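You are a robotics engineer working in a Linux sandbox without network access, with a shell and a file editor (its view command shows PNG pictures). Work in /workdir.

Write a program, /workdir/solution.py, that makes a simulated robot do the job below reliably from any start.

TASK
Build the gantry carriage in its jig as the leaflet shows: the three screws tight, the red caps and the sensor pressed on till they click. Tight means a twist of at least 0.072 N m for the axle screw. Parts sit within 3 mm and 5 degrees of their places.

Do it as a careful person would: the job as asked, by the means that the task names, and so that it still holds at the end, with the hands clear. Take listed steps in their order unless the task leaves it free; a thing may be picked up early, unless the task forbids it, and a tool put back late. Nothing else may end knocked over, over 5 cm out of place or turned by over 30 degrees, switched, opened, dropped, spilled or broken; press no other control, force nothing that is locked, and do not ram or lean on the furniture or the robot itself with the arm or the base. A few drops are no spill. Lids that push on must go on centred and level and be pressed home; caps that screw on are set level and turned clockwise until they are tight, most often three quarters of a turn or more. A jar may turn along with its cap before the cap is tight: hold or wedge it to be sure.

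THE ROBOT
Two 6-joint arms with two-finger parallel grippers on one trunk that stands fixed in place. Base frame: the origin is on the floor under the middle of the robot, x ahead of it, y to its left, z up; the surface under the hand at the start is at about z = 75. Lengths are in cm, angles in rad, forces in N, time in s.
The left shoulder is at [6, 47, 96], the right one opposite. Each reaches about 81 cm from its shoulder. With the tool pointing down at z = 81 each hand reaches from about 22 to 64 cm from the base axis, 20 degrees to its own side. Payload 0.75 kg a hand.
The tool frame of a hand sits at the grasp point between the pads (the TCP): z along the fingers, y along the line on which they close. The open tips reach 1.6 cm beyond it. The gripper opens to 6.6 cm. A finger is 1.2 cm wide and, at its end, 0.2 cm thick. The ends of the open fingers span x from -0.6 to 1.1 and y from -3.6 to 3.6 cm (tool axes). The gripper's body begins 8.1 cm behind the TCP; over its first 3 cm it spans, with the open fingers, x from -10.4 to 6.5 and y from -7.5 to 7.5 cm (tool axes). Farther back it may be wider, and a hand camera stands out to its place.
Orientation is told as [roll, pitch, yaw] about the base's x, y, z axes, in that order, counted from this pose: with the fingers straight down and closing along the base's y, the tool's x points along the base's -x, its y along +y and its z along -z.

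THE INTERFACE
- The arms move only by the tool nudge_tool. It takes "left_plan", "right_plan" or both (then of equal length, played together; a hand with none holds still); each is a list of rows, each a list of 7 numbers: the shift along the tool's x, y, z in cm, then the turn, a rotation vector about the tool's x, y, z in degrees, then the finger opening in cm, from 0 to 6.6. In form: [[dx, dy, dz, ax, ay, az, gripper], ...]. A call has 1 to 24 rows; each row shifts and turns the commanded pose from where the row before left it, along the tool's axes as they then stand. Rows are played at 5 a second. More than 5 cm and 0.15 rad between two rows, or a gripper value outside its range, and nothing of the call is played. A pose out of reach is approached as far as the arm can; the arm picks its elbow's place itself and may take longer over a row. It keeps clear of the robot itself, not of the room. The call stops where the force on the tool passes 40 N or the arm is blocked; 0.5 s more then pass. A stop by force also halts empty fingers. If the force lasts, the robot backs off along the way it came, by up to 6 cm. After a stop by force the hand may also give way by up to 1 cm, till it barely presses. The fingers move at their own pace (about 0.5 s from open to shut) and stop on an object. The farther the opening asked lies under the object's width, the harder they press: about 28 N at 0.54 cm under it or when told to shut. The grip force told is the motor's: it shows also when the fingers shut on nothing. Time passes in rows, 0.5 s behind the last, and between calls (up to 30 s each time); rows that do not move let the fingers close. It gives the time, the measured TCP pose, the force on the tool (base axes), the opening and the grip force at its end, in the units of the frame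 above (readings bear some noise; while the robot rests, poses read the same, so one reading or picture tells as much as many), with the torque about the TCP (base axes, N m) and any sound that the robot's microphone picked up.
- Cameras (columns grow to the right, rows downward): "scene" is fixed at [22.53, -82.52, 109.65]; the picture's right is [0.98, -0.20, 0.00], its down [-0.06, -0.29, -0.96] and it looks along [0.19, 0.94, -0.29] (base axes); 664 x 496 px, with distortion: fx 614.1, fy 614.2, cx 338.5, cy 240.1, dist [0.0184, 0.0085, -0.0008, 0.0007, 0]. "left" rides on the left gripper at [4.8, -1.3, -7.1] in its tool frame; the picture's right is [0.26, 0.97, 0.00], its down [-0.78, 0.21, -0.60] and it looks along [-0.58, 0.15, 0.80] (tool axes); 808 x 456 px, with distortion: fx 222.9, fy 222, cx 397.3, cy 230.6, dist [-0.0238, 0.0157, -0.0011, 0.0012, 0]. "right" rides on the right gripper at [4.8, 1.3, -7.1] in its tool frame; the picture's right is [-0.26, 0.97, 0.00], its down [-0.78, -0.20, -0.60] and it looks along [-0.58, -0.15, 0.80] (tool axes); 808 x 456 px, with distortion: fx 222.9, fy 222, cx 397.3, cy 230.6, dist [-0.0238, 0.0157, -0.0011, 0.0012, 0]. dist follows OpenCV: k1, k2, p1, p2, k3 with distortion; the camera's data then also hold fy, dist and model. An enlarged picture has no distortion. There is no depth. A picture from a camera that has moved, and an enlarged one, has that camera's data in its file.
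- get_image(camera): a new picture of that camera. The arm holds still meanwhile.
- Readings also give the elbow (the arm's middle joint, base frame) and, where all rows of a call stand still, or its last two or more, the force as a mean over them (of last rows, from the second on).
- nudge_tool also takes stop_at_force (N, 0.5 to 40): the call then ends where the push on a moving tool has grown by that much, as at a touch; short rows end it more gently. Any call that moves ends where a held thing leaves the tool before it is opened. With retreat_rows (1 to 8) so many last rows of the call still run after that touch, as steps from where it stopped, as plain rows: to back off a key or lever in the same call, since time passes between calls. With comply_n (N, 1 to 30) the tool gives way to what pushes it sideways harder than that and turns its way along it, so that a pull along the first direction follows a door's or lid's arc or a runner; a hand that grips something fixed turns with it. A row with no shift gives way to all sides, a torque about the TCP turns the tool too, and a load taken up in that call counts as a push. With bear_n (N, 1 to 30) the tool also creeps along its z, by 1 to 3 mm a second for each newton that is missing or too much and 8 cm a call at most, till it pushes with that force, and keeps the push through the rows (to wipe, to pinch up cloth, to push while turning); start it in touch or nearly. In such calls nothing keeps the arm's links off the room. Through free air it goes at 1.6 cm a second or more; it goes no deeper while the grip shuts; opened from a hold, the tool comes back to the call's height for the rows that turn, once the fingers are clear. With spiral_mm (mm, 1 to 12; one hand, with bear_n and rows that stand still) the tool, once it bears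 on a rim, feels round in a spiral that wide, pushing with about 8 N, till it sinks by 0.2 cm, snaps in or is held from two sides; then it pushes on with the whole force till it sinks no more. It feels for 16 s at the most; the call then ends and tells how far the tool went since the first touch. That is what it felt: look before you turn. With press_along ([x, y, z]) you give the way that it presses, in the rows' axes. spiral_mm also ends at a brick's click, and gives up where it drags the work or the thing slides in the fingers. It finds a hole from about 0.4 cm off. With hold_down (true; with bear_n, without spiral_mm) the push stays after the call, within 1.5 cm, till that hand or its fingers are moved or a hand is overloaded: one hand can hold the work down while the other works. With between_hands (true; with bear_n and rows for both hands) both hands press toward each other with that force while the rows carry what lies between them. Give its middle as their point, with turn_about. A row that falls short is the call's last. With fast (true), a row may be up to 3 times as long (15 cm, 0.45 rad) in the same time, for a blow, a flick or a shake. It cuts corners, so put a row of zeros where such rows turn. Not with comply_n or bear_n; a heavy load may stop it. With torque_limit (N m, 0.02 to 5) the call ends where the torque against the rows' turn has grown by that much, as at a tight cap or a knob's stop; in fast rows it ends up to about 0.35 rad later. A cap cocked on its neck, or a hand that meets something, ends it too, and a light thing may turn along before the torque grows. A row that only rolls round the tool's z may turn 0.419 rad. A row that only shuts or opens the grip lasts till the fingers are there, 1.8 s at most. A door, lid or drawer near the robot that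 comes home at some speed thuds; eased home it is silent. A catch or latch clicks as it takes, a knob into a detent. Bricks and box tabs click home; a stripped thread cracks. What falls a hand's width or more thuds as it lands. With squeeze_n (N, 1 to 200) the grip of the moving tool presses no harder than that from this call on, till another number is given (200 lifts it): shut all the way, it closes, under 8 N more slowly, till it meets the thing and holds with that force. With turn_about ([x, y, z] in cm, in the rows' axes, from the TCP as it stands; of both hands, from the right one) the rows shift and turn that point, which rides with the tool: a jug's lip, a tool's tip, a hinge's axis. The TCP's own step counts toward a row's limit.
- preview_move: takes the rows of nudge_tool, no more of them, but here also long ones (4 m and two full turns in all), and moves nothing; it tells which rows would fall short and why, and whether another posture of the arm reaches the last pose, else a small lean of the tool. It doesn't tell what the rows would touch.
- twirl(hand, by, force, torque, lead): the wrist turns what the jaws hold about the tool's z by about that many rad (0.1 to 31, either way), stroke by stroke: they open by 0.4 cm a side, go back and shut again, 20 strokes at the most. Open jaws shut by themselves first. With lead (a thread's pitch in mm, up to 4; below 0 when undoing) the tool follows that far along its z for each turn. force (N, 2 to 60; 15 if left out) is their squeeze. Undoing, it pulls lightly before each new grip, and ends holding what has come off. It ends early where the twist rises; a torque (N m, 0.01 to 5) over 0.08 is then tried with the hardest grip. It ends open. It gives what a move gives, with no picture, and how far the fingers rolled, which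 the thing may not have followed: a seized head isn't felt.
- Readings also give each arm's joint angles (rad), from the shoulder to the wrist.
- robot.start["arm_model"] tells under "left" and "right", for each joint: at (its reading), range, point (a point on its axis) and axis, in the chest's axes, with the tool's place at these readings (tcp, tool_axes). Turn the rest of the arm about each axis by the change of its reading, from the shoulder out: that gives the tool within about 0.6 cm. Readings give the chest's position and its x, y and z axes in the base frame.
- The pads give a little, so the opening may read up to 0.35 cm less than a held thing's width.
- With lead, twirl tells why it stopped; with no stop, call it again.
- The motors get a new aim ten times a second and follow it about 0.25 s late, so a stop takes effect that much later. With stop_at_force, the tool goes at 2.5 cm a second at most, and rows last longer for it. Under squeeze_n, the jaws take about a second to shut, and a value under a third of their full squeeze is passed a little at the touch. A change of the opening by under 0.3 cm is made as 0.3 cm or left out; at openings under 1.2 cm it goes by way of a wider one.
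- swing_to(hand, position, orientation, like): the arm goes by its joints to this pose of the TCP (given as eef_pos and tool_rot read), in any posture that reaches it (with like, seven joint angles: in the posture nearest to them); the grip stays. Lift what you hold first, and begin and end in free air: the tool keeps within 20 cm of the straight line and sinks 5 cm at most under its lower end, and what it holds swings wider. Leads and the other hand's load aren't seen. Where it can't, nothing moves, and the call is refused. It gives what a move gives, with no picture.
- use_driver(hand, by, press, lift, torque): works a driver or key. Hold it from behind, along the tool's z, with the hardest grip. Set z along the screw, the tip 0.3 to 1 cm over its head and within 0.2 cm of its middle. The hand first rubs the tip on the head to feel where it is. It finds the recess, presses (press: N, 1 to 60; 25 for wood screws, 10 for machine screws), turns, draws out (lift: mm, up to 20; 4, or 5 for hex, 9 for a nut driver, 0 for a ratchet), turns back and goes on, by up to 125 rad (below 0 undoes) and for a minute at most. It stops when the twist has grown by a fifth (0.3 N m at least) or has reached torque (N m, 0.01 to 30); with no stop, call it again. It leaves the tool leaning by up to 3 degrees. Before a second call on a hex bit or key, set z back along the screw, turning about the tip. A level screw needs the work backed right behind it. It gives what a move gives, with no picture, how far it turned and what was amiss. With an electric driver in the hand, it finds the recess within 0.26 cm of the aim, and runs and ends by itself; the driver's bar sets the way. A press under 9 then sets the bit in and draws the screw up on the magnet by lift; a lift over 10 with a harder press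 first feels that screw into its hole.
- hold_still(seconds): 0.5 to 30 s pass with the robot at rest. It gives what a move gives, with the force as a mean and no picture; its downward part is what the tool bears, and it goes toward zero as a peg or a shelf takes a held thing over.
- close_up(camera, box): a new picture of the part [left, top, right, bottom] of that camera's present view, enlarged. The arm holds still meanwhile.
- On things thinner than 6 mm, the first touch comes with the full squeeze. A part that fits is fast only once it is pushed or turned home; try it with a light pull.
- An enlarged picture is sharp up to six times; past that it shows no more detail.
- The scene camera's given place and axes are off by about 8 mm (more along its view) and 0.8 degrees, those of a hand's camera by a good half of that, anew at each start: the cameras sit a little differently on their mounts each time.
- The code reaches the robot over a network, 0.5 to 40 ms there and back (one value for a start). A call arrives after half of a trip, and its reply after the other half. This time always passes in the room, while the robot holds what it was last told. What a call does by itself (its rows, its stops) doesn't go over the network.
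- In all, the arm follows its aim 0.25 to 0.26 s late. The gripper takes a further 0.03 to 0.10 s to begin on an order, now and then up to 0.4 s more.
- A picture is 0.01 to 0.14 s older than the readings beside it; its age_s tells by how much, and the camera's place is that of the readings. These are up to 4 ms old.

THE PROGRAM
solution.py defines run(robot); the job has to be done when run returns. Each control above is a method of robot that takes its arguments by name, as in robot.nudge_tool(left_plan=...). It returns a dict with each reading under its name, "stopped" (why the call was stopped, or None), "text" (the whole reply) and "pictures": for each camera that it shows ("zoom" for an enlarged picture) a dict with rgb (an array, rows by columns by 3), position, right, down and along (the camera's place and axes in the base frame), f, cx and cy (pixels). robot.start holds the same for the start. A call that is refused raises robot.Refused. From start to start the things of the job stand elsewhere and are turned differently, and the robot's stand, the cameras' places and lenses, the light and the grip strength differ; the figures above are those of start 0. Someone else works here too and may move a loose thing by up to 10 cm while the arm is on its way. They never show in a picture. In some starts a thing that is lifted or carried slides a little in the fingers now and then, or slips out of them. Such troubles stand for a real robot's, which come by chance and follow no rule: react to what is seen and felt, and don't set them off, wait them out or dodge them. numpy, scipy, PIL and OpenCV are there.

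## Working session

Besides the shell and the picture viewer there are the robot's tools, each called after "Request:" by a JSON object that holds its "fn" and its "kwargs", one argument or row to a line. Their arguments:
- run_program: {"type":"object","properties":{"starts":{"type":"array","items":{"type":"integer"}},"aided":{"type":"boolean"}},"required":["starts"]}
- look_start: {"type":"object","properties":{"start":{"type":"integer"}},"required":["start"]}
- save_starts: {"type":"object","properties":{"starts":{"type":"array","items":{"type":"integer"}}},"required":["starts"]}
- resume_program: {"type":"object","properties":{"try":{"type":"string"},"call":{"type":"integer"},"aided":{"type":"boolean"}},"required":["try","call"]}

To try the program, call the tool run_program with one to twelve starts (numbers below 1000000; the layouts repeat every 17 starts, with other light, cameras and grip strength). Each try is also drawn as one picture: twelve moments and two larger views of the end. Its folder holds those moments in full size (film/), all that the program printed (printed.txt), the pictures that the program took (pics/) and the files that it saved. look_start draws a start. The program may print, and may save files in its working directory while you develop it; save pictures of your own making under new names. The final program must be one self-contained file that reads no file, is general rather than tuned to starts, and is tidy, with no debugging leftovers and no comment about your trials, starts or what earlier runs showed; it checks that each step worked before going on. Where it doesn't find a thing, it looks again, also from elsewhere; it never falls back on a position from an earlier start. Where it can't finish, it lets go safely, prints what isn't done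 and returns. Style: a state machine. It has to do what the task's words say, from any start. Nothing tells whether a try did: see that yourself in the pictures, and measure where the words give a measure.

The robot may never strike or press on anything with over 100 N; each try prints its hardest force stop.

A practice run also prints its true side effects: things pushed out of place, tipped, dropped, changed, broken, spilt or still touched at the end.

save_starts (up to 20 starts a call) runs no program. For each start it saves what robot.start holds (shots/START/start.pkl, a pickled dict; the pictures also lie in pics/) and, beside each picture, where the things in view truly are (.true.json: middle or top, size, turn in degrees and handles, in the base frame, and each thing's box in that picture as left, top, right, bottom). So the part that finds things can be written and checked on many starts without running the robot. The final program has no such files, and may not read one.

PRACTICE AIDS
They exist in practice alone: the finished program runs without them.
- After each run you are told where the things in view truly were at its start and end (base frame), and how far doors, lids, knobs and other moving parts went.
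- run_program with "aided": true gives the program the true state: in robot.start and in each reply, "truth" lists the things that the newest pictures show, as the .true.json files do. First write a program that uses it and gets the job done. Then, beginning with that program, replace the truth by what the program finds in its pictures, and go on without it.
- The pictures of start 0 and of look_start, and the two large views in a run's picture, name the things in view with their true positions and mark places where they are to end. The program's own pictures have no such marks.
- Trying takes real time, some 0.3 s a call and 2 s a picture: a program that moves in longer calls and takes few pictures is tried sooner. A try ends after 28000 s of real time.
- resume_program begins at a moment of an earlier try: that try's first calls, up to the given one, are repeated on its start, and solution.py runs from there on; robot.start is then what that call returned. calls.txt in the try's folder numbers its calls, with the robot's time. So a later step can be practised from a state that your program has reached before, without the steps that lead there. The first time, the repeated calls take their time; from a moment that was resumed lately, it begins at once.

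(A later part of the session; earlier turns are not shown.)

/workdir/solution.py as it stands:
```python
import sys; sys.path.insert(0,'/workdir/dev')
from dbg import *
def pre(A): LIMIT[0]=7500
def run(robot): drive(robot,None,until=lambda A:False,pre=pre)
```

View /workdir/v/leaf2.png

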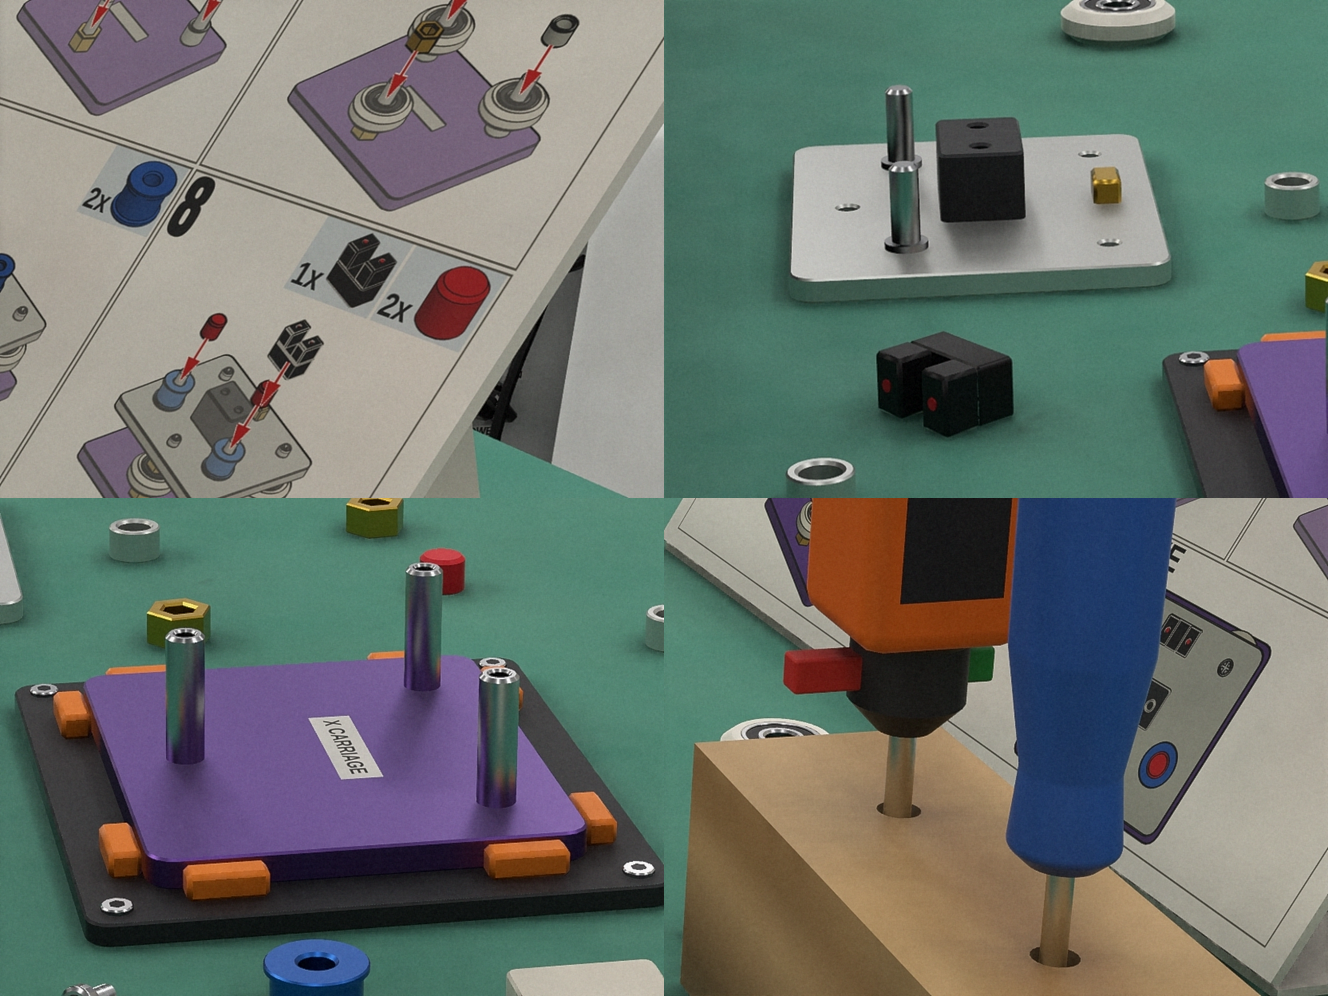

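```bash
cd /workdir; grep -l "use_driver" runs/*/calls.txt runs/*/solution.py dev/*.py 2>/dev/null; grep -l "twirl" runs/*/calls.txt 2>/dev/null; grep -n -i "driver" dev/src/*.py | head; grep -h -o '"name": "[^"]*"' shots/*/pics/*.true.json | sort | uniq -c
```

```text
runs/029_start0/calls.txt
runs/037_start0/calls.txt
runs/038_start0/calls.txt
dev/src/20_shapes.py:136:# The stand with its two drivers and the screw bar are not needed, but they are in the way.
    153 "name": "axle screw"
    102 "name": "belt idler"
    153 "name": "guide wheel"
    102 "name": "hexagon spacer"
     51 "name": "idler cap"
    204 "name": "round spacer"
     51 "name": "tool plate"
```

View /workdir/v/leaf.png

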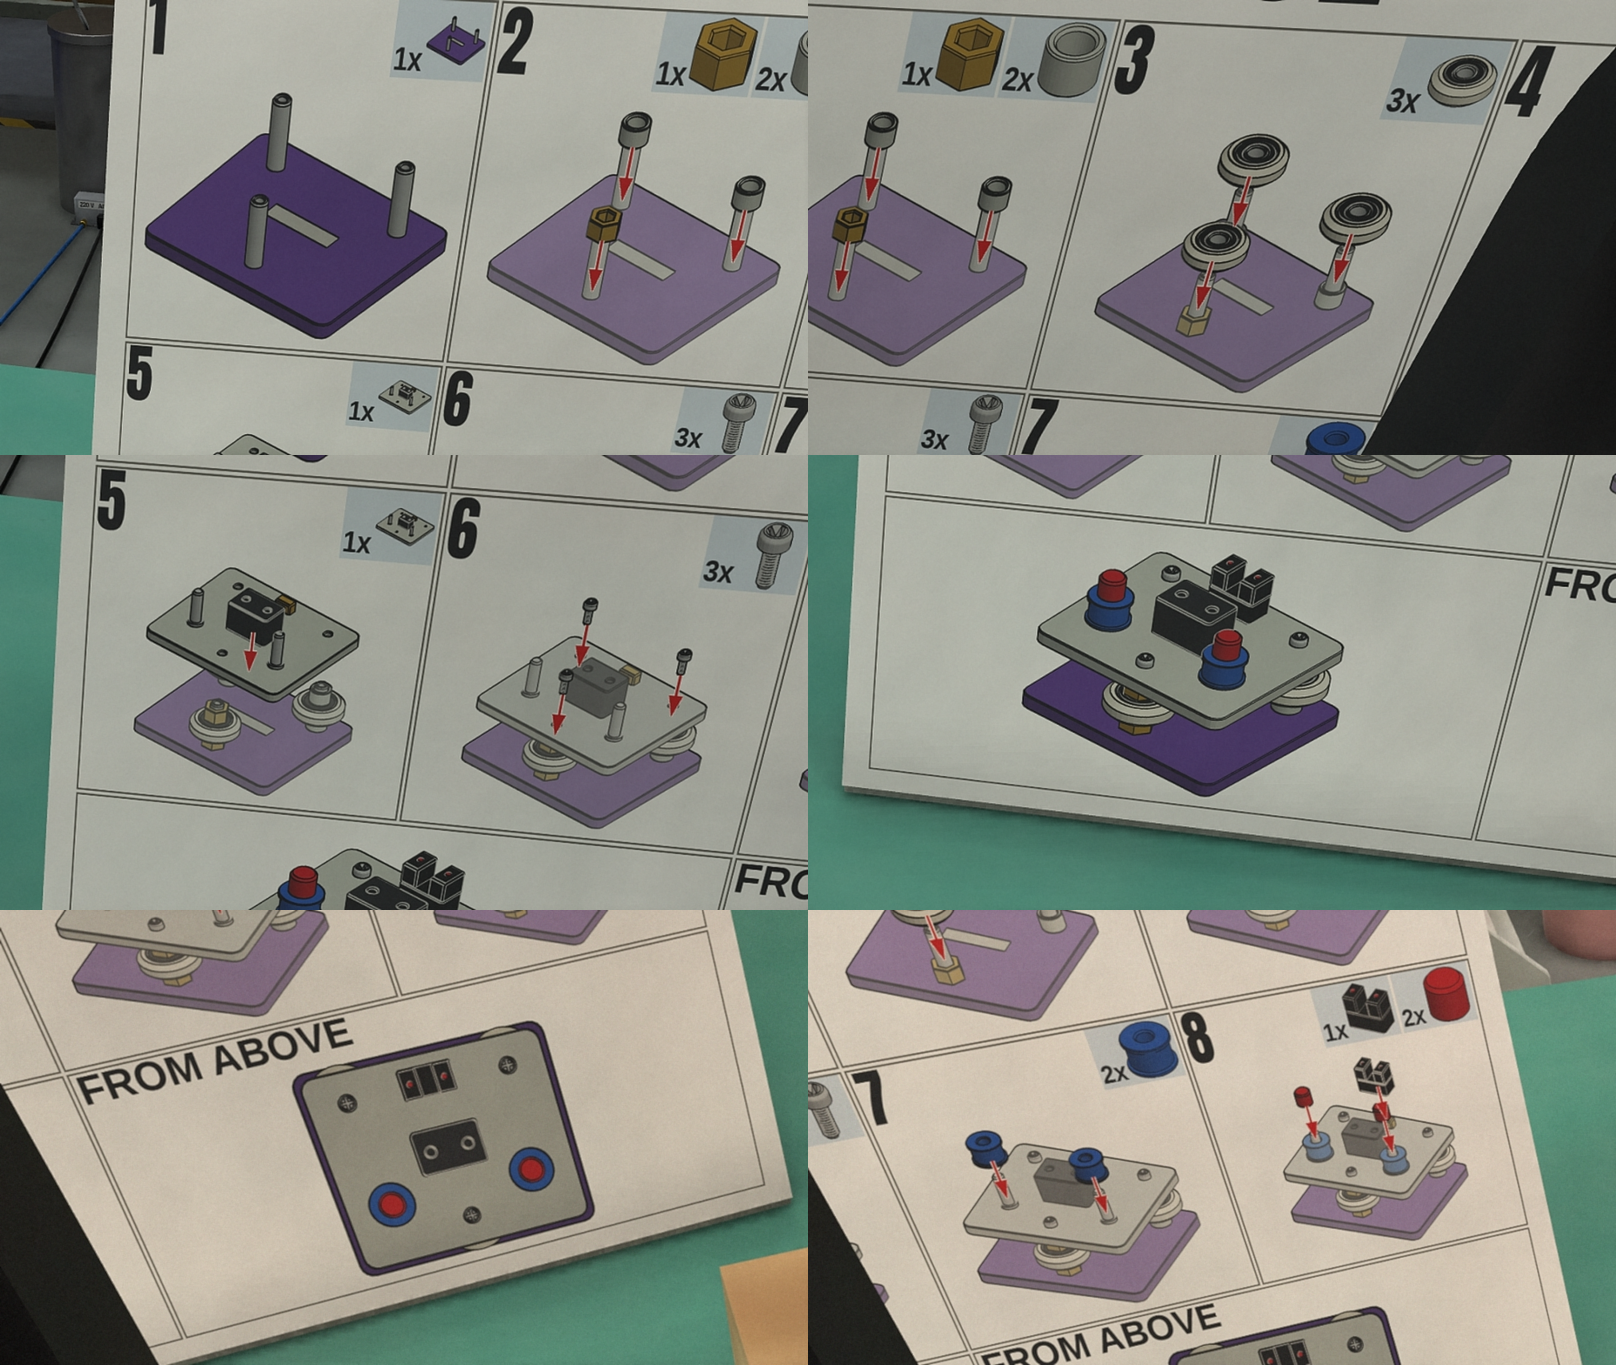

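```bash
cd /workdir; cat dev/src/20_shapes.py; for r in 029 037 038; do echo == $r; grep -n twirl runs/${r}_start0/calls.txt | cut -c1-400; done
```

```text
# ----------------------------------------------------------------------------------------- shapes

# Colour step from the outside to the inside of an edge; 'any' takes a step of whatever colour.
EDGE_COLOURS = dict(purple=(0, -0.9, 0.9), warm=(0.7, 0, -0.7), red=(0.8, -0.8, 0), blue=(0, -0.8, 0.8),
                    light=(0.35, 0.35, 0.35), dark=(-0.35, -0.35, -0.35), any=(0, 0, 0))


def circle(radius, z, centre=(0, 0), corners=32):
    a = np.arange(corners) * 2 * np.pi / corners
    return np.c_[centre[0] + radius * np.cos(a), centre[1] + radius * np.sin(a), np.full(corners, z)]


def oblong(length, width, z, radius=0.0, centre=(0, 0)):
    arc = np.linspace(0, np.pi / 2, 5 if radius else 1)
    corners = [np.c_[sx * (length / 2 - radius) + radius * np.cos(arc + k * np.pi / 2),
                     sy * (width / 2 - radius) + radius * np.sin(arc + k * np.pi / 2)]
               for k, (sx, sy) in enumerate(((1, 1), (-1, 1), (-1, -1), (1, -1)))]
    return np.c_[np.vstack(corners) + centre, np.full(4 * len(arc), z)]


def lathe(profile, centre=(0, 0), corners=32):
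    return np.vstack([circle(radius, z, centre, corners) for radius, z in profile])


def slab(length, width, bottom, top, radius=0.0, bevel=0.0, centre=(0, 0)):
    levels = ((bevel, bottom), (0, bottom + bevel), (0, top - bevel), (bevel, top))
    return np.unique(np.vstack([oblong(length - 2 * inset, width - 2 * inset, z, max(radius - inset, 0), centre)
                                for inset, z in levels]), axis=0)


class Shape:
    """Convex solids and flat outlines on them, each with the colour step that shows at its edges.

    A bore is a prism along z, given by its corners, that can be seen through. The solids of a plain shape do not
    stand out against each other. Blur tells how far an edge may show beside its place.
    """

    def __init__(self, solids, outlines=(), bore=None, plain=False, blur=0.01):
        self.bore, self.plain, self.blur = bore, plain, blur
        self.solids = [points for points, _ in solids]
        self.points = np.vstack(self.solids)
        self.planes, edges = [], []
        for points, colour in solids:
            hull = ConvexHull(points)
            self.planes.append(np.unique(hull.equations.round(5), axis=0))
            normals = hull.equations[:, :3]
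            for face, k in itertools.product(range(len(normals) if colour else 0), range(3)):
                other = hull.neighbors[face, k]
                if other > face and normals[face] @ normals[other] < 0.99999:
                    ends = points[np.delete(hull.simplices[face], k)]
                    edges.append([*ends, normals[face], normals[other], normals[face] + normals[other],
                                  EDGE_COLOURS[colour]])
        for points, colour in outlines:
            following = np.roll(points, -1, 0)
            normal = np.cross(points, following).sum(0)
            normal /= norm(normal)
            edges += [[a, b, normal, np.zeros(3), np.cross(b - a, normal), EDGE_COLOURS[colour]]
                      for a, b in zip(points, following)]
        edges = np.array(edges, float).reshape(-1, 6, 3).transpose(1, 0, 2)
        self.start, self.end, self.face, self.other_face, self.outward, self.colour = edges

    def hides(self, eye, points, margin=-0.015):
        """Which of the points lie behind one of the solids, grown by the margin."""
        hidden = np.zeros(len(points), bool)
        for planes in self.planes:
            slope = (points - eye) @ planes[:, :3].T
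            crossing = (margin - planes[:, :3] @ eye - planes[:, 3]) / np.where(abs(slope) < 1e-9, 1e-9, slope)
            enter, leave = np.where(slope < 0, crossing, 0).max(1), np.where(slope >= 0, crossing, 9).min(1)
            hidden |= (enter < leave) & (enter < 1 - 0.12 / norm(points - eye, axis=1))
        if self.bore is not None:
            mouth = points + (eye - points) * ((self.bore[0, 2] - points[:, 2]) / (eye[2] - points[:, 2]))[:, None]
            sides = ConvexHull(self.bore[:, :2]).equations
            hidden &= (np.stack([mouth, points])[..., :2] @ sides[:, :2].T + sides[:, 2]).max((0, 2)) > 0.002
        return hidden

    def visible_edges(self, eye, gap):
        """Edge points an angle apart as seen from the eye, with their direction, outward side and colour."""
        sight = eye - (self.start + self.end) / 2
        distance = norm(sight, axis=1)
        grazing = 0.12 * distance * ~self.other_face.any(1)
        shown = np.flatnonzero(((self.face * sight).sum(1) > grazing) != ((self.other_face * sight).sum(1) > 0))
        along = self.end - self.start
        lengths = (norm(np.cross(along, sight), axis=1) / distance ** 2)[shown]
        marks = np.arange(gap / 2, lengths.sum(), gap)
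        k = np.searchsorted(np.cumsum(lengths), marks)
        edge = shown[k]
        points = self.end[edge] - ((np.cumsum(lengths)[k] - marks) / lengths[k])[:, None] * along[edge]
        keep = ~self.hides(eye, points)
        if self.plain:
            keep &= ~(self.other_face[edge].any(1) & self.hides(eye, 2 * (points + 0.1 * self.outward[edge]) - eye))
        return points[keep], along[edge][keep], self.outward[edge][keep], self.colour[edge][keep]


def tube(shape, bore, corners=32, outlines=()):
    """A hollow part as it shows against any background, with both rims of its bore, which tell its tilt."""
    rims = [circle(bore, z, corners=corners) for z in (0.08, shape.points[:, 2].max() - 0.08)]
    return Shape([(solid, 'any') for solid in shape.solids], [(rim, 'any') for rim in rims] + list(outlines), rims[1])


# The jig's frame lies on the bench under its middle, with x towards the pair of posts.
POSTS = ((3.6, 4.2), (3.6, -4.2), (-3.6, 0.0))
BASE_TOP, POST_TOP = 1.35, 4.5
PINS, STUD = ((-2.0, 3.8), (-2.0, -3.8)), (3.8, 0.0)
PLATE_TOP, PIN_FOOT, PIN_TOP, STUD_TOP = 0.6, 0.8, 3.1, 1.3

JIG = Shape([(slab(14.4, 16.4, 0, 0.57, 0.6, 0.04), 'dark'), (slab(11, 13, 0.57, BASE_TOP, 0.75, 0.05), None)]
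            + [(slab(*size, 0.57, 1.2, 0, 0.1, (sx * x, sy * y)), 'warm')
               for size, x, y in (((0.8, 2.0), 5.93, 4.7), ((2.0, 0.8), 3.7, 6.93)) for sx in (1, -1) for sy in (1, -1)]
            + [(lathe([(0.5, BASE_TOP), (0.5, POST_TOP - 0.1), (0.4, POST_TOP)], post), 'any') for post in POSTS],
            [(oblong(11, 13, BASE_TOP, 0.75), 'purple'), (oblong(1.1, 4.4, BASE_TOP + 0.01, 0, (0.6, 0)), 'light')])

ROUND_SPACER_SHAPE = Shape([(lathe([(0.74, 0), (0.8, 0.06), (0.8, 0.94), (0.74, 1)]), None)],
                           [(circle(0.8, 0.945), 'light'), (circle(0.52, 0.92), 'dark')])
HEX_SPACER_SHAPE = Shape([(lathe([(0.92, 0), (0.98, 0.05), (0.98, 0.95), (0.92, 1)], corners=6), None)],
                         [(circle(0.98, 0.955, corners=6), 'warm'), (circle(0.52, 0.92, corners=6), 'dark')])
BEARING = [(circle(1.15, 1.1), 'dark'), (circle(0.73, 1.1), 'light')]
WHEEL_SHAPE = Shape([(lathe([(1.61, 0), (1.95, 0.3), (1.95, 0.8), (1.61, 1.1)]), 'light')], BEARING)
PLATE_SHAPE = Shape([(slab(10.4, 12.4, 0, PLATE_TOP, 0.7, 0.04), None),
               (slab(2.4, 3.6, 0.5, 2.6, 0.25, 0.1, (0.2, 0)), 'dark'), (slab(0.7, 1.3, 0.55, STUD_TOP, 0, 0.08, STUD), 'warm')]
              + [(lathe(profile, pin), 'any') for pin in PINS for profile in (
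                  [(0.4, PIN_FOOT), (0.4, PIN_TOP - 0.12), (0.28, PIN_TOP)], [(0.6, PLATE_TOP), (0.6, PIN_FOOT)])],
              [(oblong(10.3, 12.3, PLATE_TOP, 0.65), 'light')] + [(circle(0.35, PLATE_TOP, post), 'any') for post in POSTS])
SHANK, HEAD = [(0.18, 0), (0.25, 0.1), (0.25, 1.2)], [(0.455, 1.2), (0.455, 1.41), (0.435, 1.53), (0.365, 1.6)]
SCREW_SHAPE = Shape([(lathe(profile, corners=16), 'any') for profile in (SHANK, HEAD)],
                    [(circle(radius, 1.6, corners=16), 'any') for radius in (0.275, 0.365)])
SCREW_RINGS = lathe(SHANK + HEAD + [(0.275, 1.601), (0.01, 1.601)], corners=16).reshape(-1, 16, 3)
SCREW_FACETS = np.stack([SCREW_RINGS[:-1], np.roll(SCREW_RINGS[:-1], -1, 1), np.roll(SCREW_RINGS[1:], -1, 1),
                         SCREW_RINGS[1:]], 2).reshape(-1, 4, 3)
IDLER_SHAPE = Shape([(lathe([(1.2, 0), (1.2, 0.1), (1.05, 0.2)]), 'blue'), (lathe([(1.05, 0.2), (1.05, 1.2)]), None),
               (lathe([(1.05, 1.2), (1.2, 1.3), (1.2, 1.4)]), 'blue')], [(circle(0.5, 1.4), 'dark')])
CAP_SHAPE = Shape([(lathe([(0.67, 0), (0.7, 0.03), (0.7, 0.98), (0.58, 1.1)]), 'red')])
SENSOR_SHAPE = Shape([(slab(1.56, 2.76, 0, 0.98, 0, 0.05), 'dark')]
                     + [(slab(1.56, 0.87, 0.93, 2.16, 0, 0.05, (0, y)), 'dark') for y in (0.945, -0.945)],
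                     [(circle(0.14, 2.17, (0, y), 12), 'red') for y in (0.945, -0.945)], plain=True, blur=0.06)

# The stand with its two drivers and the screw bar are not needed, but they are in the way.
STAND_SHAPE = Shape([(solid, None) for solid in (
    slab(6.9, 19, 0, 7), slab(3.7, 3.9, 12, 22.4, centre=(-0.3, 4.25)), slab(6.6, 0.9, 12, 13, centre=(-0.3, 4.25)),
    lathe([(1.3, 10), (1.3, 12)], (-0.1, 4.2), 12), lathe([(1.4, 10), (1.4, 19.3)], (0, -4), 12))])
BAR_SHAPE = Shape([(slab(3.2, 12.5, 0, 1.7), None), (slab(2, 15.6, 0, 0.3), None)])
JIG_FITTINGS = ((STAND_SHAPE, shift([12.0, -25.0, 0])), (BAR_SHAPE, shift([3.0, -20.5, 0])))

TIP = np.array([0.38, 0.0, 1.65])  # middle between the ends of the fingers, in the tool frame
TIP_HALF_WIDTH = 0.49


def finger_section(depth, opening):
    """Corners of one finger's cross-section, so far behind its end."""
    taper = min(depth, 7.5)
    xs = (TIP[0] - TIP_HALF_WIDTH - 0.36 * taper, TIP[0] + TIP_HALF_WIDTH + 0.2 * taper)
    ys = (opening / 2 + 0.097 * taper, opening / 2 + min(0.16 + 0.447 * depth, 3.0))
    return np.array([(x, y, TIP[2] - depth) for x in xs for y in ys])


def fingers(opening, length=9.5):
    finger = np.vstack([finger_section(min(depth, length), opening) for depth in (0, 6.4, 9.5)])
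    return Shape([(finger, 'dark'), (finger * [1, -1, 1], 'dark')])


== 029
570:570 662.1 s twirl
572:572 700.9 s twirl
574:574 724.7 s twirl
576:576 748.3 s twirl
== 037
650:650 742.7 s twirl
== 038
667:667 747.9 s twirl
723:723 782.1 s twirl
735:735 795.0 s twirl
```

```bash
cd /workdir; for r in 038 039 040 041 042 043; do echo == $r; grep -v "^      \(step\|pic\|way\)" runs/${r}_start0/log.txt | tail -32 | cut -c1-170; done
```

```text
== 038
7 -4.5 1.58 [-1.5  -2.06  0.87] [0.06] 
grip 0.74 28.1 [-0.19  0.77 -0.24] [(79.8, 79.0)]
0 22.4 0.74 [0.02 0.59 0.35] [-0.05] [(79.8, 102.0)]
1 22.8 0.74 [-0.09  0.09  0.36] [-0.09] [(79.8, 125.0)]
2 22.7 0.74 [-0.12 -0.15  0.37] [-0.07] [(79.8, 147.0)]
3 22.5 0.74 [ 0.01 -0.36  0.29] [-0.1] [(79.8, 170.0)]
grip 0.74 27.9 [-0.75  0.49 -0.46] [(79.8, 170.0)]
      !! 667 the twist at the wrist rose to the torque asked for []
twirl 0.05 the twist at the wrist rose to the torque asked for {'time_s': 747.9, 'fingers rolled': 0.419, 'strokes': 2} [(79.8, 151.0)]
grip 0.78 27.9 [-0.15 -0.21  0.91] [(79.8, 150.0)]
0 -16.2 0.78 [-0.14  0.06 -1.2 ] [0.1] [(79.8, 134.0)]
1 -17.2 0.78 [-0.05  0.05 -1.2 ] [0.09] [(79.8, 118.0)]
0 -5.7 0.78 [ 0.06  0.09 -1.2 ] [0.1] [(79.8, 112.0)]
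1 -5.6 0.78 [ 0.06  0.2  -1.3 ] [0.09] [(79.8, 106.0)]
2 -6.0 0.78 [ 0.17  0.22 -1.3 ] [0.07] [(79.8, 101.0)]
3 -5.5 0.78 [-0.1   0.22 -1.02] [0.06] [(79.8, 95.0)]
4 -5.9 0.79 [-0.18  0.37 -1.02] [0.14] [(79.8, 90.0)]
5 -5.7 0.79 [ 0.03  0.48 -1.13] [0.08] [(79.8, 84.0)]
6 -5.7 0.79 [-0.01  0.48 -1.13] [0.11] [(79.8, 78.0)]
7 -5.6 0.79 [ 0.11  0.4  -1.14] [0.12] [(79.8, 73.0)]
8 -5.8 0.79 [ 0.09  0.49 -1.15] [0.09] [(79.8, 67.0)]
9 -5.6 0.79 [-0.08  0.49 -1.05] [0.15] [(79.8, 62.0)]
10 -5.7 0.79 [-0.05  0.44 -1.16] [0.16] [(79.8, 58.0)]
11 -5.7 0.79 [-0.21  0.32 -1.26] [0.14] [(79.8, 57.0)]
12 -5.8 0.78 [-0.34  0.52 -1.17] [0.15] [(79.8, 55.0)]
13 -5.5 0.79 [-0.58  0.32 -1.27] [0.16] [(79.8, 55.0)]
14 -5.8 0.79 [-0.85  0.46 -1.18] [0.16] [(79.8, 55.0)]
15 -6.0 0.78 [-1.11  0.29 -1.18] [0.12] [(79.8, 55.0)]
grip 0.77 28.1 [ 0.52 -0.41  0.45] [(79.8, 55.0)]
twirl 0.12 None {'time_s': 782.1, 'fingers rolled': 0.593, 'strokes': 1} [(79.8, 55.0)]
grip 0.78 28.1 [ 0.52 -0.33 -0.47] [(79.8, 55.0)]
twirl 0.2 None {'time_s': 795.0, 'fingers rolled': 0.593, 'strokes': 1} [(79.8, 55.0)]
== 039
EXTRA call 609
[{'name': 'axle screw', 'centre': [43.1, 5.0, 79.8], 'size': [0.9, 0.9, 1.6], 'yaw': 50.0, 'tilt': 0, 'foot_top_z': [79.0, 80.6]}]
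slow 0.74 0.74 [-0.89 -0.18  0.61] [-0.89  0.62 -0.36] [-8.13  7.24 -7.08] [0.11] [(79.8, 50.0)]
  loosen 0.74 0.74 [0.43 0.22 0.83] [ 0.38 -0.58  0.63] [-3.73 -1.89 -4.79] [-0.15] [(79.8, 99.0)]
fast 0.74 0.74 [-0.11 -0.45  0.34] [-0.92  0.84 -0.28] [-1.51  8.85 -6.5 ] [0.18] [(79.8, 48.0)]
  loosen 0.74 0.74 [0.07 0.1  0.72] [-0.07 -0.32  0.91] [-6.9  -5.42 -7.64] [-0.1] [(79.8, 97.0)]
fast no pivot 0.79 0.79 [-2.27 -0.85 -1.17] [-4.79  0.24 -0.88] [-0.21  0.33 -6.2 ] [0.16] [(79.8, 51.0)]
  loosen 0.74 0.74 [ 0.37 -0.32 -0.36] [ 0.18  0.26 -0.32] [-4.76 -2.69 -7.94] [-0.04] [(79.8, 101.0)]
high fast 0.0 0.0 [0.64 1.67 1.88] [2.11 0.62 1.99] [-1.96  5.92 -7.58] [0.15] [(79.8, 61.0)]
  loosen 0.73 0.74 [-0.06 -0.16 -0.04] [-0.41  0.31  0.08] [-6.15 -4.52 -6.07] [-0.12] [(79.8, 106.0)]
high slow 0.77 0.79 [-2.79 -0.65 -1.95] [-3.82  0.57 -1.97] [-3.84  8.64 -8.9 ] [0.16] [(79.8, 55.0)]
  loosen 0.76 0.74 [-1.15  0.16  0.26] [-1.25 -0.49  0.36] [-5.85 -2.18 -7.7 ] [-0.1] [(79.8, 101.0)]
edge 0.74 0.76 [ 0.41 -0.1   1.3 ] [-4.19 -3.03  0.4 ] [ 0.39  0.38 -3.61] [0.14] [(79.8, 48.0)]
  loosen 0.74 0.74 [-0.03  0.2   0.26] [-0.65  0.12  0.51] [ 1.85  0.19 -4.49] [-0.08] [(79.8, 98.0)]
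== 040
EXTRA call 609
[{'name': 'axle screw', 'centre': [43.1, 5.0, 79.8], 'size': [0.9, 0.9, 1.6], 'yaw': -123.0, 'tilt': 0, 'foot_top_z': [79.0, 80.6]}]
press 5 0.71 [-0.95 -0.31 -0.37] [ -6.21  -4.01 -12.73] [-1.32 -0.25 -0.56] [ 0.87 -0.39 -8.7 ] [0.09, 0.07, 0.09] [(79.8, -123.0)]
press 10 0.0 [-0.46 -0.78 -0.2 ] [  4.35   4.36 -15.26] [-0.88  0.1  -0.27] [ -1.44   1.33 -15.7 ] [0.09, 0.09, 0.1] [(79.8, 180.0)]
press 15 0.0 [-0.53 -0.76 -0.3 ] [  0.43  -0.03 -19.5 ] [-0.87  0.02 -0.56] [ -0.32   0.03 -20.  ] [0.09, 0.1, 0.08] [(79.8, 123.0)]
press 20 0.0 [-0.31 -0.27 -0.48] [ -6.07  -4.25 -28.14] [-0.42  0.44 -0.25] [  9.43  -3.16 -24.4 ] [0.09, 0.08, 0.11] [(79.8, 67.0)]
      !! 697 stopped in row 2 (left hand): the force on the tool passed its limit at 41 N (the readings are from after the stop); the commanded pose is now the measured o
TROUBLE the left arm was stopped: stopped in row 2 (left hand): the force on the tool passed its limit at 41 N (the readings are from after the stop); the commanded pose 
== 041
EXTRA call 609
[{'name': 'axle screw', 'centre': [43.1, 5.1, 79.8], 'size': [0.9, 0.9, 1.6], 'yaw': 64.0, 'tilt': 0, 'foot_top_z': [79.0, 80.6]}]
press 5 0.0 [-0.41 -0.13 -0.39] [-1.82 -0.4  -7.79] [-0.48 -1.71 -0.47] [-2.24  1.38 -9.31] [0.06, 0.06, 0.07] [(79.8, 64.0)]
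press 10 0.0 [-1.09  0.7  -0.45] [  4.06   4.   -16.01] [-1.07  0.97 -0.55] [  2.85  -0.93 -14.1 ] [0.2, 0.12, 0.11] [(79.8, 56.0)]
press 15 0.0 [-1.2   0.64 -0.54] [  1.27   2.14 -19.51] [-1.13 -0.49 -0.54] [  4.68  -1.89 -19.99] [0.19, 0.17, 0.1] [(79.8, 51.0)]
press 20 0.0 [ 0.14  0.55 -0.27] [  3.19   2.92 -24.94] [ 1.72  4.03 -0.58] [  2.43  -1.11 -25.43] [0.21, 0.13, 0.14] [(79.8, 46.0)]
press 20 0.59 [ 0.23 -0.24 -0.49] [ -1.21  -0.45 -26.2 ] [-1.25 -0.02 -0.27] [ 10.83  -2.94 -25.34] [0.22, 0.19, 0.1] [(79.8, 46.0)]
press 20 0.0 [-0.52  0.08 -0.58] [ -4.88  -2.73 -27.89] [ 0.41 -0.41 -0.66] [ -2.42   9.67 -28.2 ] [0.12, 0.15, 0.08] [(79.8, 43.0)]
== 042
      twist 0.16 [0.41 0.33 0.69]
    head 0.82 [ 0.08 -0.   -0.47]
TIGHTEN call 1166 t 1235.1 w 1367 
    bearing 18 twist 0.020 drag 0.074 [-5.02 -4.23  1.54] [-6.1  7.8 20.3]
RUN_DOWN call 1174 t 1245.1 w 1388 
    pinch gap 0.01 h 0.23 [-0.72 -0.29  0.22] 0.77 0.8
      twist 0.13 [ 0.76 -0.6   1.08]
    head 0.87 [ 0.09 -0.01 -0.49]
TIGHTEN call 1182 t 1252.2 w 1408 
    bearing 18 twist 0.009 drag 0.074 [-3.55 -4.1   1.65] [-6.3  7.1 22.2]
RUN_DOWN call 1191 t 1262.4 w 1433 
    pinch gap 0.01 h 0.23 [-0.3   0.17  0.18] 0.74 0.7
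      twist 0.19 [ 1.62 -0.55  0.75]
    head 0.79 [ 0.1   0.01 -0.45]
TIGHTEN call 1199 t 1269.1 w 1452 
    bearing 18 twist -0.015 drag 0.074 [-5.11 -4.93  1.54] [-6.4  9.1 22.5]
RUN_DOWN call 1206 t 1278.1 w 1477 
    pinch gap 0.02 h 0.23 [0.1  0.34 0.44] 0.76 1.2
      twist 0.13 [ 1.2  -0.77  1.02]
    head 0.79 [ 0.09  0.01 -0.49]
TIGHTEN call 1214 t 1284.6 w 1499 
    bearing 18 twist -0.021 drag 0.074 [1.87 2.51 1.42] [-6.2  7.  21.9]
RUN_DOWN call 1222 t 1294.6 w 1523 
    pinch gap 0.01 h 0.23 [0.03 0.51 0.29] 0.74 0.7
      twist 0.12 [ 1.06 -0.38  1.1 ]
    head 0.83 [ 0.08 -0.04 -0.47]
TIGHTEN call 1230 t 1301.6 w 1544 
    bearing 18 twist -0.013 drag 0.074 [-5.32 -4.07  1.6 ] [-5.7  7.5 23.1]
RUN_DOWN call 1240 t 1312.7 w 1569 
    pinch gap 0.02 h 0.23 [-0.02  0.74 -0.42] 0.68 1.2
      !! 1246 stopped in row 1 (left hand): the held thing left the tool; the commanded pose is now the measured one []
TROUBLE the left arm was stopped: stopped in row 1 (left hand): the held thing left the tool; the commanded pose is now the measured one
== 043
EXTRA call 609
      !! 620 stopped in row 16 (left hand): the torque grew by the amount asked; the commanded pose is now the measured one []
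pinch limit 0.03 [79.0] [57.0] -0.11 stopped in row 16 (left hand): the torque grew by the amount
pinch limit 0.05 [81.0] [49.0] 0.19 None
      !! 673 stopped in row 10 (left hand): the torque grew by the amount asked; the commanded pose is now the measured one []
press limit 0.05 [58.0] [49.0] -0.07 stopped in row 10 (left hand): the torque grew by the amount
      !! 704 stopped in row 15 (left hand): the torque grew by the amount asked; the commanded pose is now the measured one []
press limit 0.08 [58.0] [] -0.08 stopped in row 15 (left hand): the torque grew by the amount
corner 0.8 0.45 0.5 [42.0] [42.0] 0.2 [-0.39  0.08 -0.78] [-2.32  2.46 -0.73]
corner 0.65 0.45 0.41 [42.0] [42.0] 0.14 [-0.86  0.09 -0.32] [-1.29  3.56 -0.77]
corner 0.8 0.65 0.5 [42.0] [40.0] 0.14 [ 0.38 -0.37 -0.9 ] [-1.14 -3.27 -1.7 ]
```

```bash
cd /workdir; cat dev/src/10_geometry.py
```

```text
"""Builds the gantry carriage in its jig, step by step as the leaflet shows.

The hands first survey the bench and calibrate themselves on the jig. Every part then goes through
one state machine: find it, plan a grasp, pick it, fit it and inspect the result. Parts that lie
the wrong way up or out of the fitting hand's reach are set down once more on the way.
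Lengths are in cm, angles in rad, forces in N. A pose is a 4 x 4 matrix.
"""
import itertools
from collections import Counter
from contextlib import suppress
from dataclasses import dataclass, field, replace
from enum import Enum, auto
from functools import cached_property, partial

import cv2
import numpy as np
from scipy import ndimage
from scipy.optimize import least_squares, minimize
from scipy.spatial import ConvexHull
from scipy.spatial.transform import Rotation

deg = np.radians
norm = np.linalg.norm
UP = np.array([0.0, 0.0, 1.0])
BENCH_TOP = 75.0


class Trouble(Exception):
    """A step did not work out; the state machine decides what to try next."""


# ------------------------------------------------------------------------------------------ poses

def turn(axis, angle):
    """Pose that turns about coordinate axis 0, 1 or 2; an array of angles gives an array of poses."""
    angle = np.asarray(angle, float)
    pose = np.tile(np.eye(4), angle.shape + (1, 1))
    i, j = (axis + 1) % 3, (axis + 2) % 3
    pose[..., i, i] = pose[..., j, j] = np.cos(angle)
    pose[..., j, i] = np.sin(angle)
    pose[..., i, j] = -np.sin(angle)
    return pose


def shift(offset):
    offset = np.asarray(offset, float)
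    pose = np.tile(np.eye(4), offset.shape[:-1] + (1, 1))
    pose[..., :3, 3] = offset
    return pose


def origin(pose):
    return pose[..., :3, 3]


def moved_to(pose, point):
    return shift(point - origin(pose)) @ pose


def lifted(pose, height):
    return shift(np.multiply.outer(height, UP)) @ pose


def invert(pose):
    return np.linalg.inv(pose)


def apply(pose, points):
    """Points carried by a pose; with an array of poses, a row of points for each."""
    points = np.asarray(points, float)
    carried = points @ np.swapaxes(pose[..., :3, :3], -1, -2)
    return carried + (origin(pose) if points.ndim == 1 else origin(pose)[..., None, :])


def from_twist(twist):
    """Pose from a rotation vector followed by a shift."""
    pose = shift(twist[3:])
    pose[:3, :3] = Rotation.from_rotvec(twist[:3]).as_matrix()
    return pose


def to_twist(pose):
    return np.concatenate([Rotation.from_matrix(pose[..., :3, :3]).as_rotvec(), origin(pose)], -1)


def heading(vector):
    return np.arctan2(vector[..., 1], vector[..., 0])


def angle_between(a, b):
    return np.arctan2(norm(np.cross(a, b), axis=-1), (a * b).sum(-1))


def spread(angles, lengths):
    """Standard deviations of a twist: three angles in degrees and three lengths."""
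    return np.r_[deg(np.broadcast_to(angles, 3)), np.broadcast_to(lengths, 3)]


def pointing(yaw, pitch=0.0, roll=0.0):
    """Tool attitude: fingers down, swung forward by pitch about the closing line, turned by yaw."""
    return turn(2, yaw) @ turn(0, roll) @ turn(1, np.pi - np.asarray(pitch))


# ------------------------------------------------------------------------------------- kinematics

class Linkage:
    """The six joints of one arm. The side is +1 for the left arm and -1 for the right."""
    UPPER, CRANK, FORE, HAND = np.hypot(30.0, 6.0), np.arctan2(6.0, 30.0), 30.0, 19.97
    LOWEST, HIGHEST = np.array([[-1.2, -1.5, 0.45, -2.0, 0.17, -2.88], [1.6, 1.195, 2.75, 2.0, 2.08, 2.88]])
    EASY_RANGE = np.array([[-1.0, -1.4, 1.12, -0.8, 0.63, -2.73], [1.4, 1.06, 2.25, 0.8, 1.78, 2.73]])

    def __init__(self, side):
        self.sign = -side
        self.shoulder = np.array([6.0, 47.0 * side, 96.0])

    def frames(self, q):
        """The frame behind each joint, then that of the tool."""
        q = np.moveaxis(np.asarray(q), -1, 0)
        waist = shift(self.shoulder) @ turn(2, self.sign * q[0])
        upper = waist @ turn(1, q[1])
        fore = upper @ shift([6.0, 0.0, 30.0]) @ turn(1, q[2])
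        wrist = fore @ shift(self.FORE * UP) @ turn(2, self.sign * q[3])
        bent = wrist @ turn(1, q[4])
        rolled = bent @ turn(2, self.sign * q[5])
        return waist, upper, fore, wrist, bent, rolled, rolled @ shift(self.HAND * UP)

    def pose(self, q):
        return self.frames(q)[-1]

    def steps(self, postures):
        """The twists from each posture's tool pose to the next, in the tool's axes."""
        poses = self.pose(postures)
        return to_twist(invert(poses[:-1]) @ poses[1:])

    def jacobian(self, q, point):
        """How the joints turn the tool (rows 0 to 2) and move a point riding on it (rows 3 to 5)."""
        frames = self.frames(q)[:6]
        axes = np.array([f[:3, k] * (self.sign if k == 2 else 1) for f, k in zip(frames, (2, 1, 1, 2, 1, 2))])
        return np.vstack([axes.T, np.cross(axes, point - origin(np.array(frames))).T])

    def solve(self, pose):
        """Joint angles for a pose, or NaN where the arm is too short."""
        wrist = origin(pose) - self.HAND * pose[..., :3, 2] - self.shoulder
        cosine = ((wrist ** 2).sum(-1) - self.UPPER ** 2 - self.FORE ** 2) / (2 * self.UPPER * self.FORE)
        bend = np.arccos(np.where(abs(cosine) < 1, cosine, np.nan))
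        lean = (np.arctan2(norm(wrist[..., :2], axis=-1), wrist[..., 2])
                - np.arctan2(self.FORE * np.sin(bend), self.UPPER + self.FORE * np.cos(bend)))
        rest = turn(1, -lean - bend) @ turn(2, -heading(wrist)) @ pose
        return np.stack([self.sign * heading(wrist), lean - self.CRANK, bend + self.CRANK,
                         self.sign * heading(rest[..., :3, 2]), np.arccos(np.clip(rest[..., 2, 2], -1, 1)),
                         self.sign * np.arctan2(rest[..., 2, 1], -rest[..., 2, 0])], -1)

    def raised(self, q, height):
        """The posture with the tool so much higher, leaning outward where the arm would be too short."""
        pose = self.pose(q)
        outward = turn(2, heading(origin(pose) - self.shoulder))
        leans = outward @ turn(1, -deg(np.arange(40))) @ invert(outward)
        postures = self.solve(moved_to(leans @ pose, origin(pose) + height * UP))
        return postures[np.argmax(postures[:, 2] > min(q[2], self.LOWEST[2]) - 0.01)]

    def strain(self, q):
        """How awkward a posture is: small when easy, infinite when out of range."""
        with np.errstate(invalid='ignore'):
            inside = ((self.LOWEST < q) & (q < self.HIGHEST)).all(-1)
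        tight = (q - np.clip(q, *self.EASY_RANGE)) ** 2 @ [25, 100, 10, 1.4, 11, 22]
        return np.where(inside, tight + 0.05 * q[..., 5] ** 2, np.inf)

    def load(self, q):
        """Rough torque of the arm's own weight about each joint, in N m."""
        elbow, wrist, tool = (origin(self.frames(q)[k]) for k in (2, 3, 6))
        torque = np.zeros(6)
        for point, weight, joints in (((self.shoulder + elbow) / 2, 8, 2), ((elbow + wrist) / 2, 8, 3),
                                      (0.6 * wrist + 0.4 * tool, 9, 6)):
            torque[:joints] -= weight * self.jacobian(q, point)[5, :joints] / 100
        return torque
```

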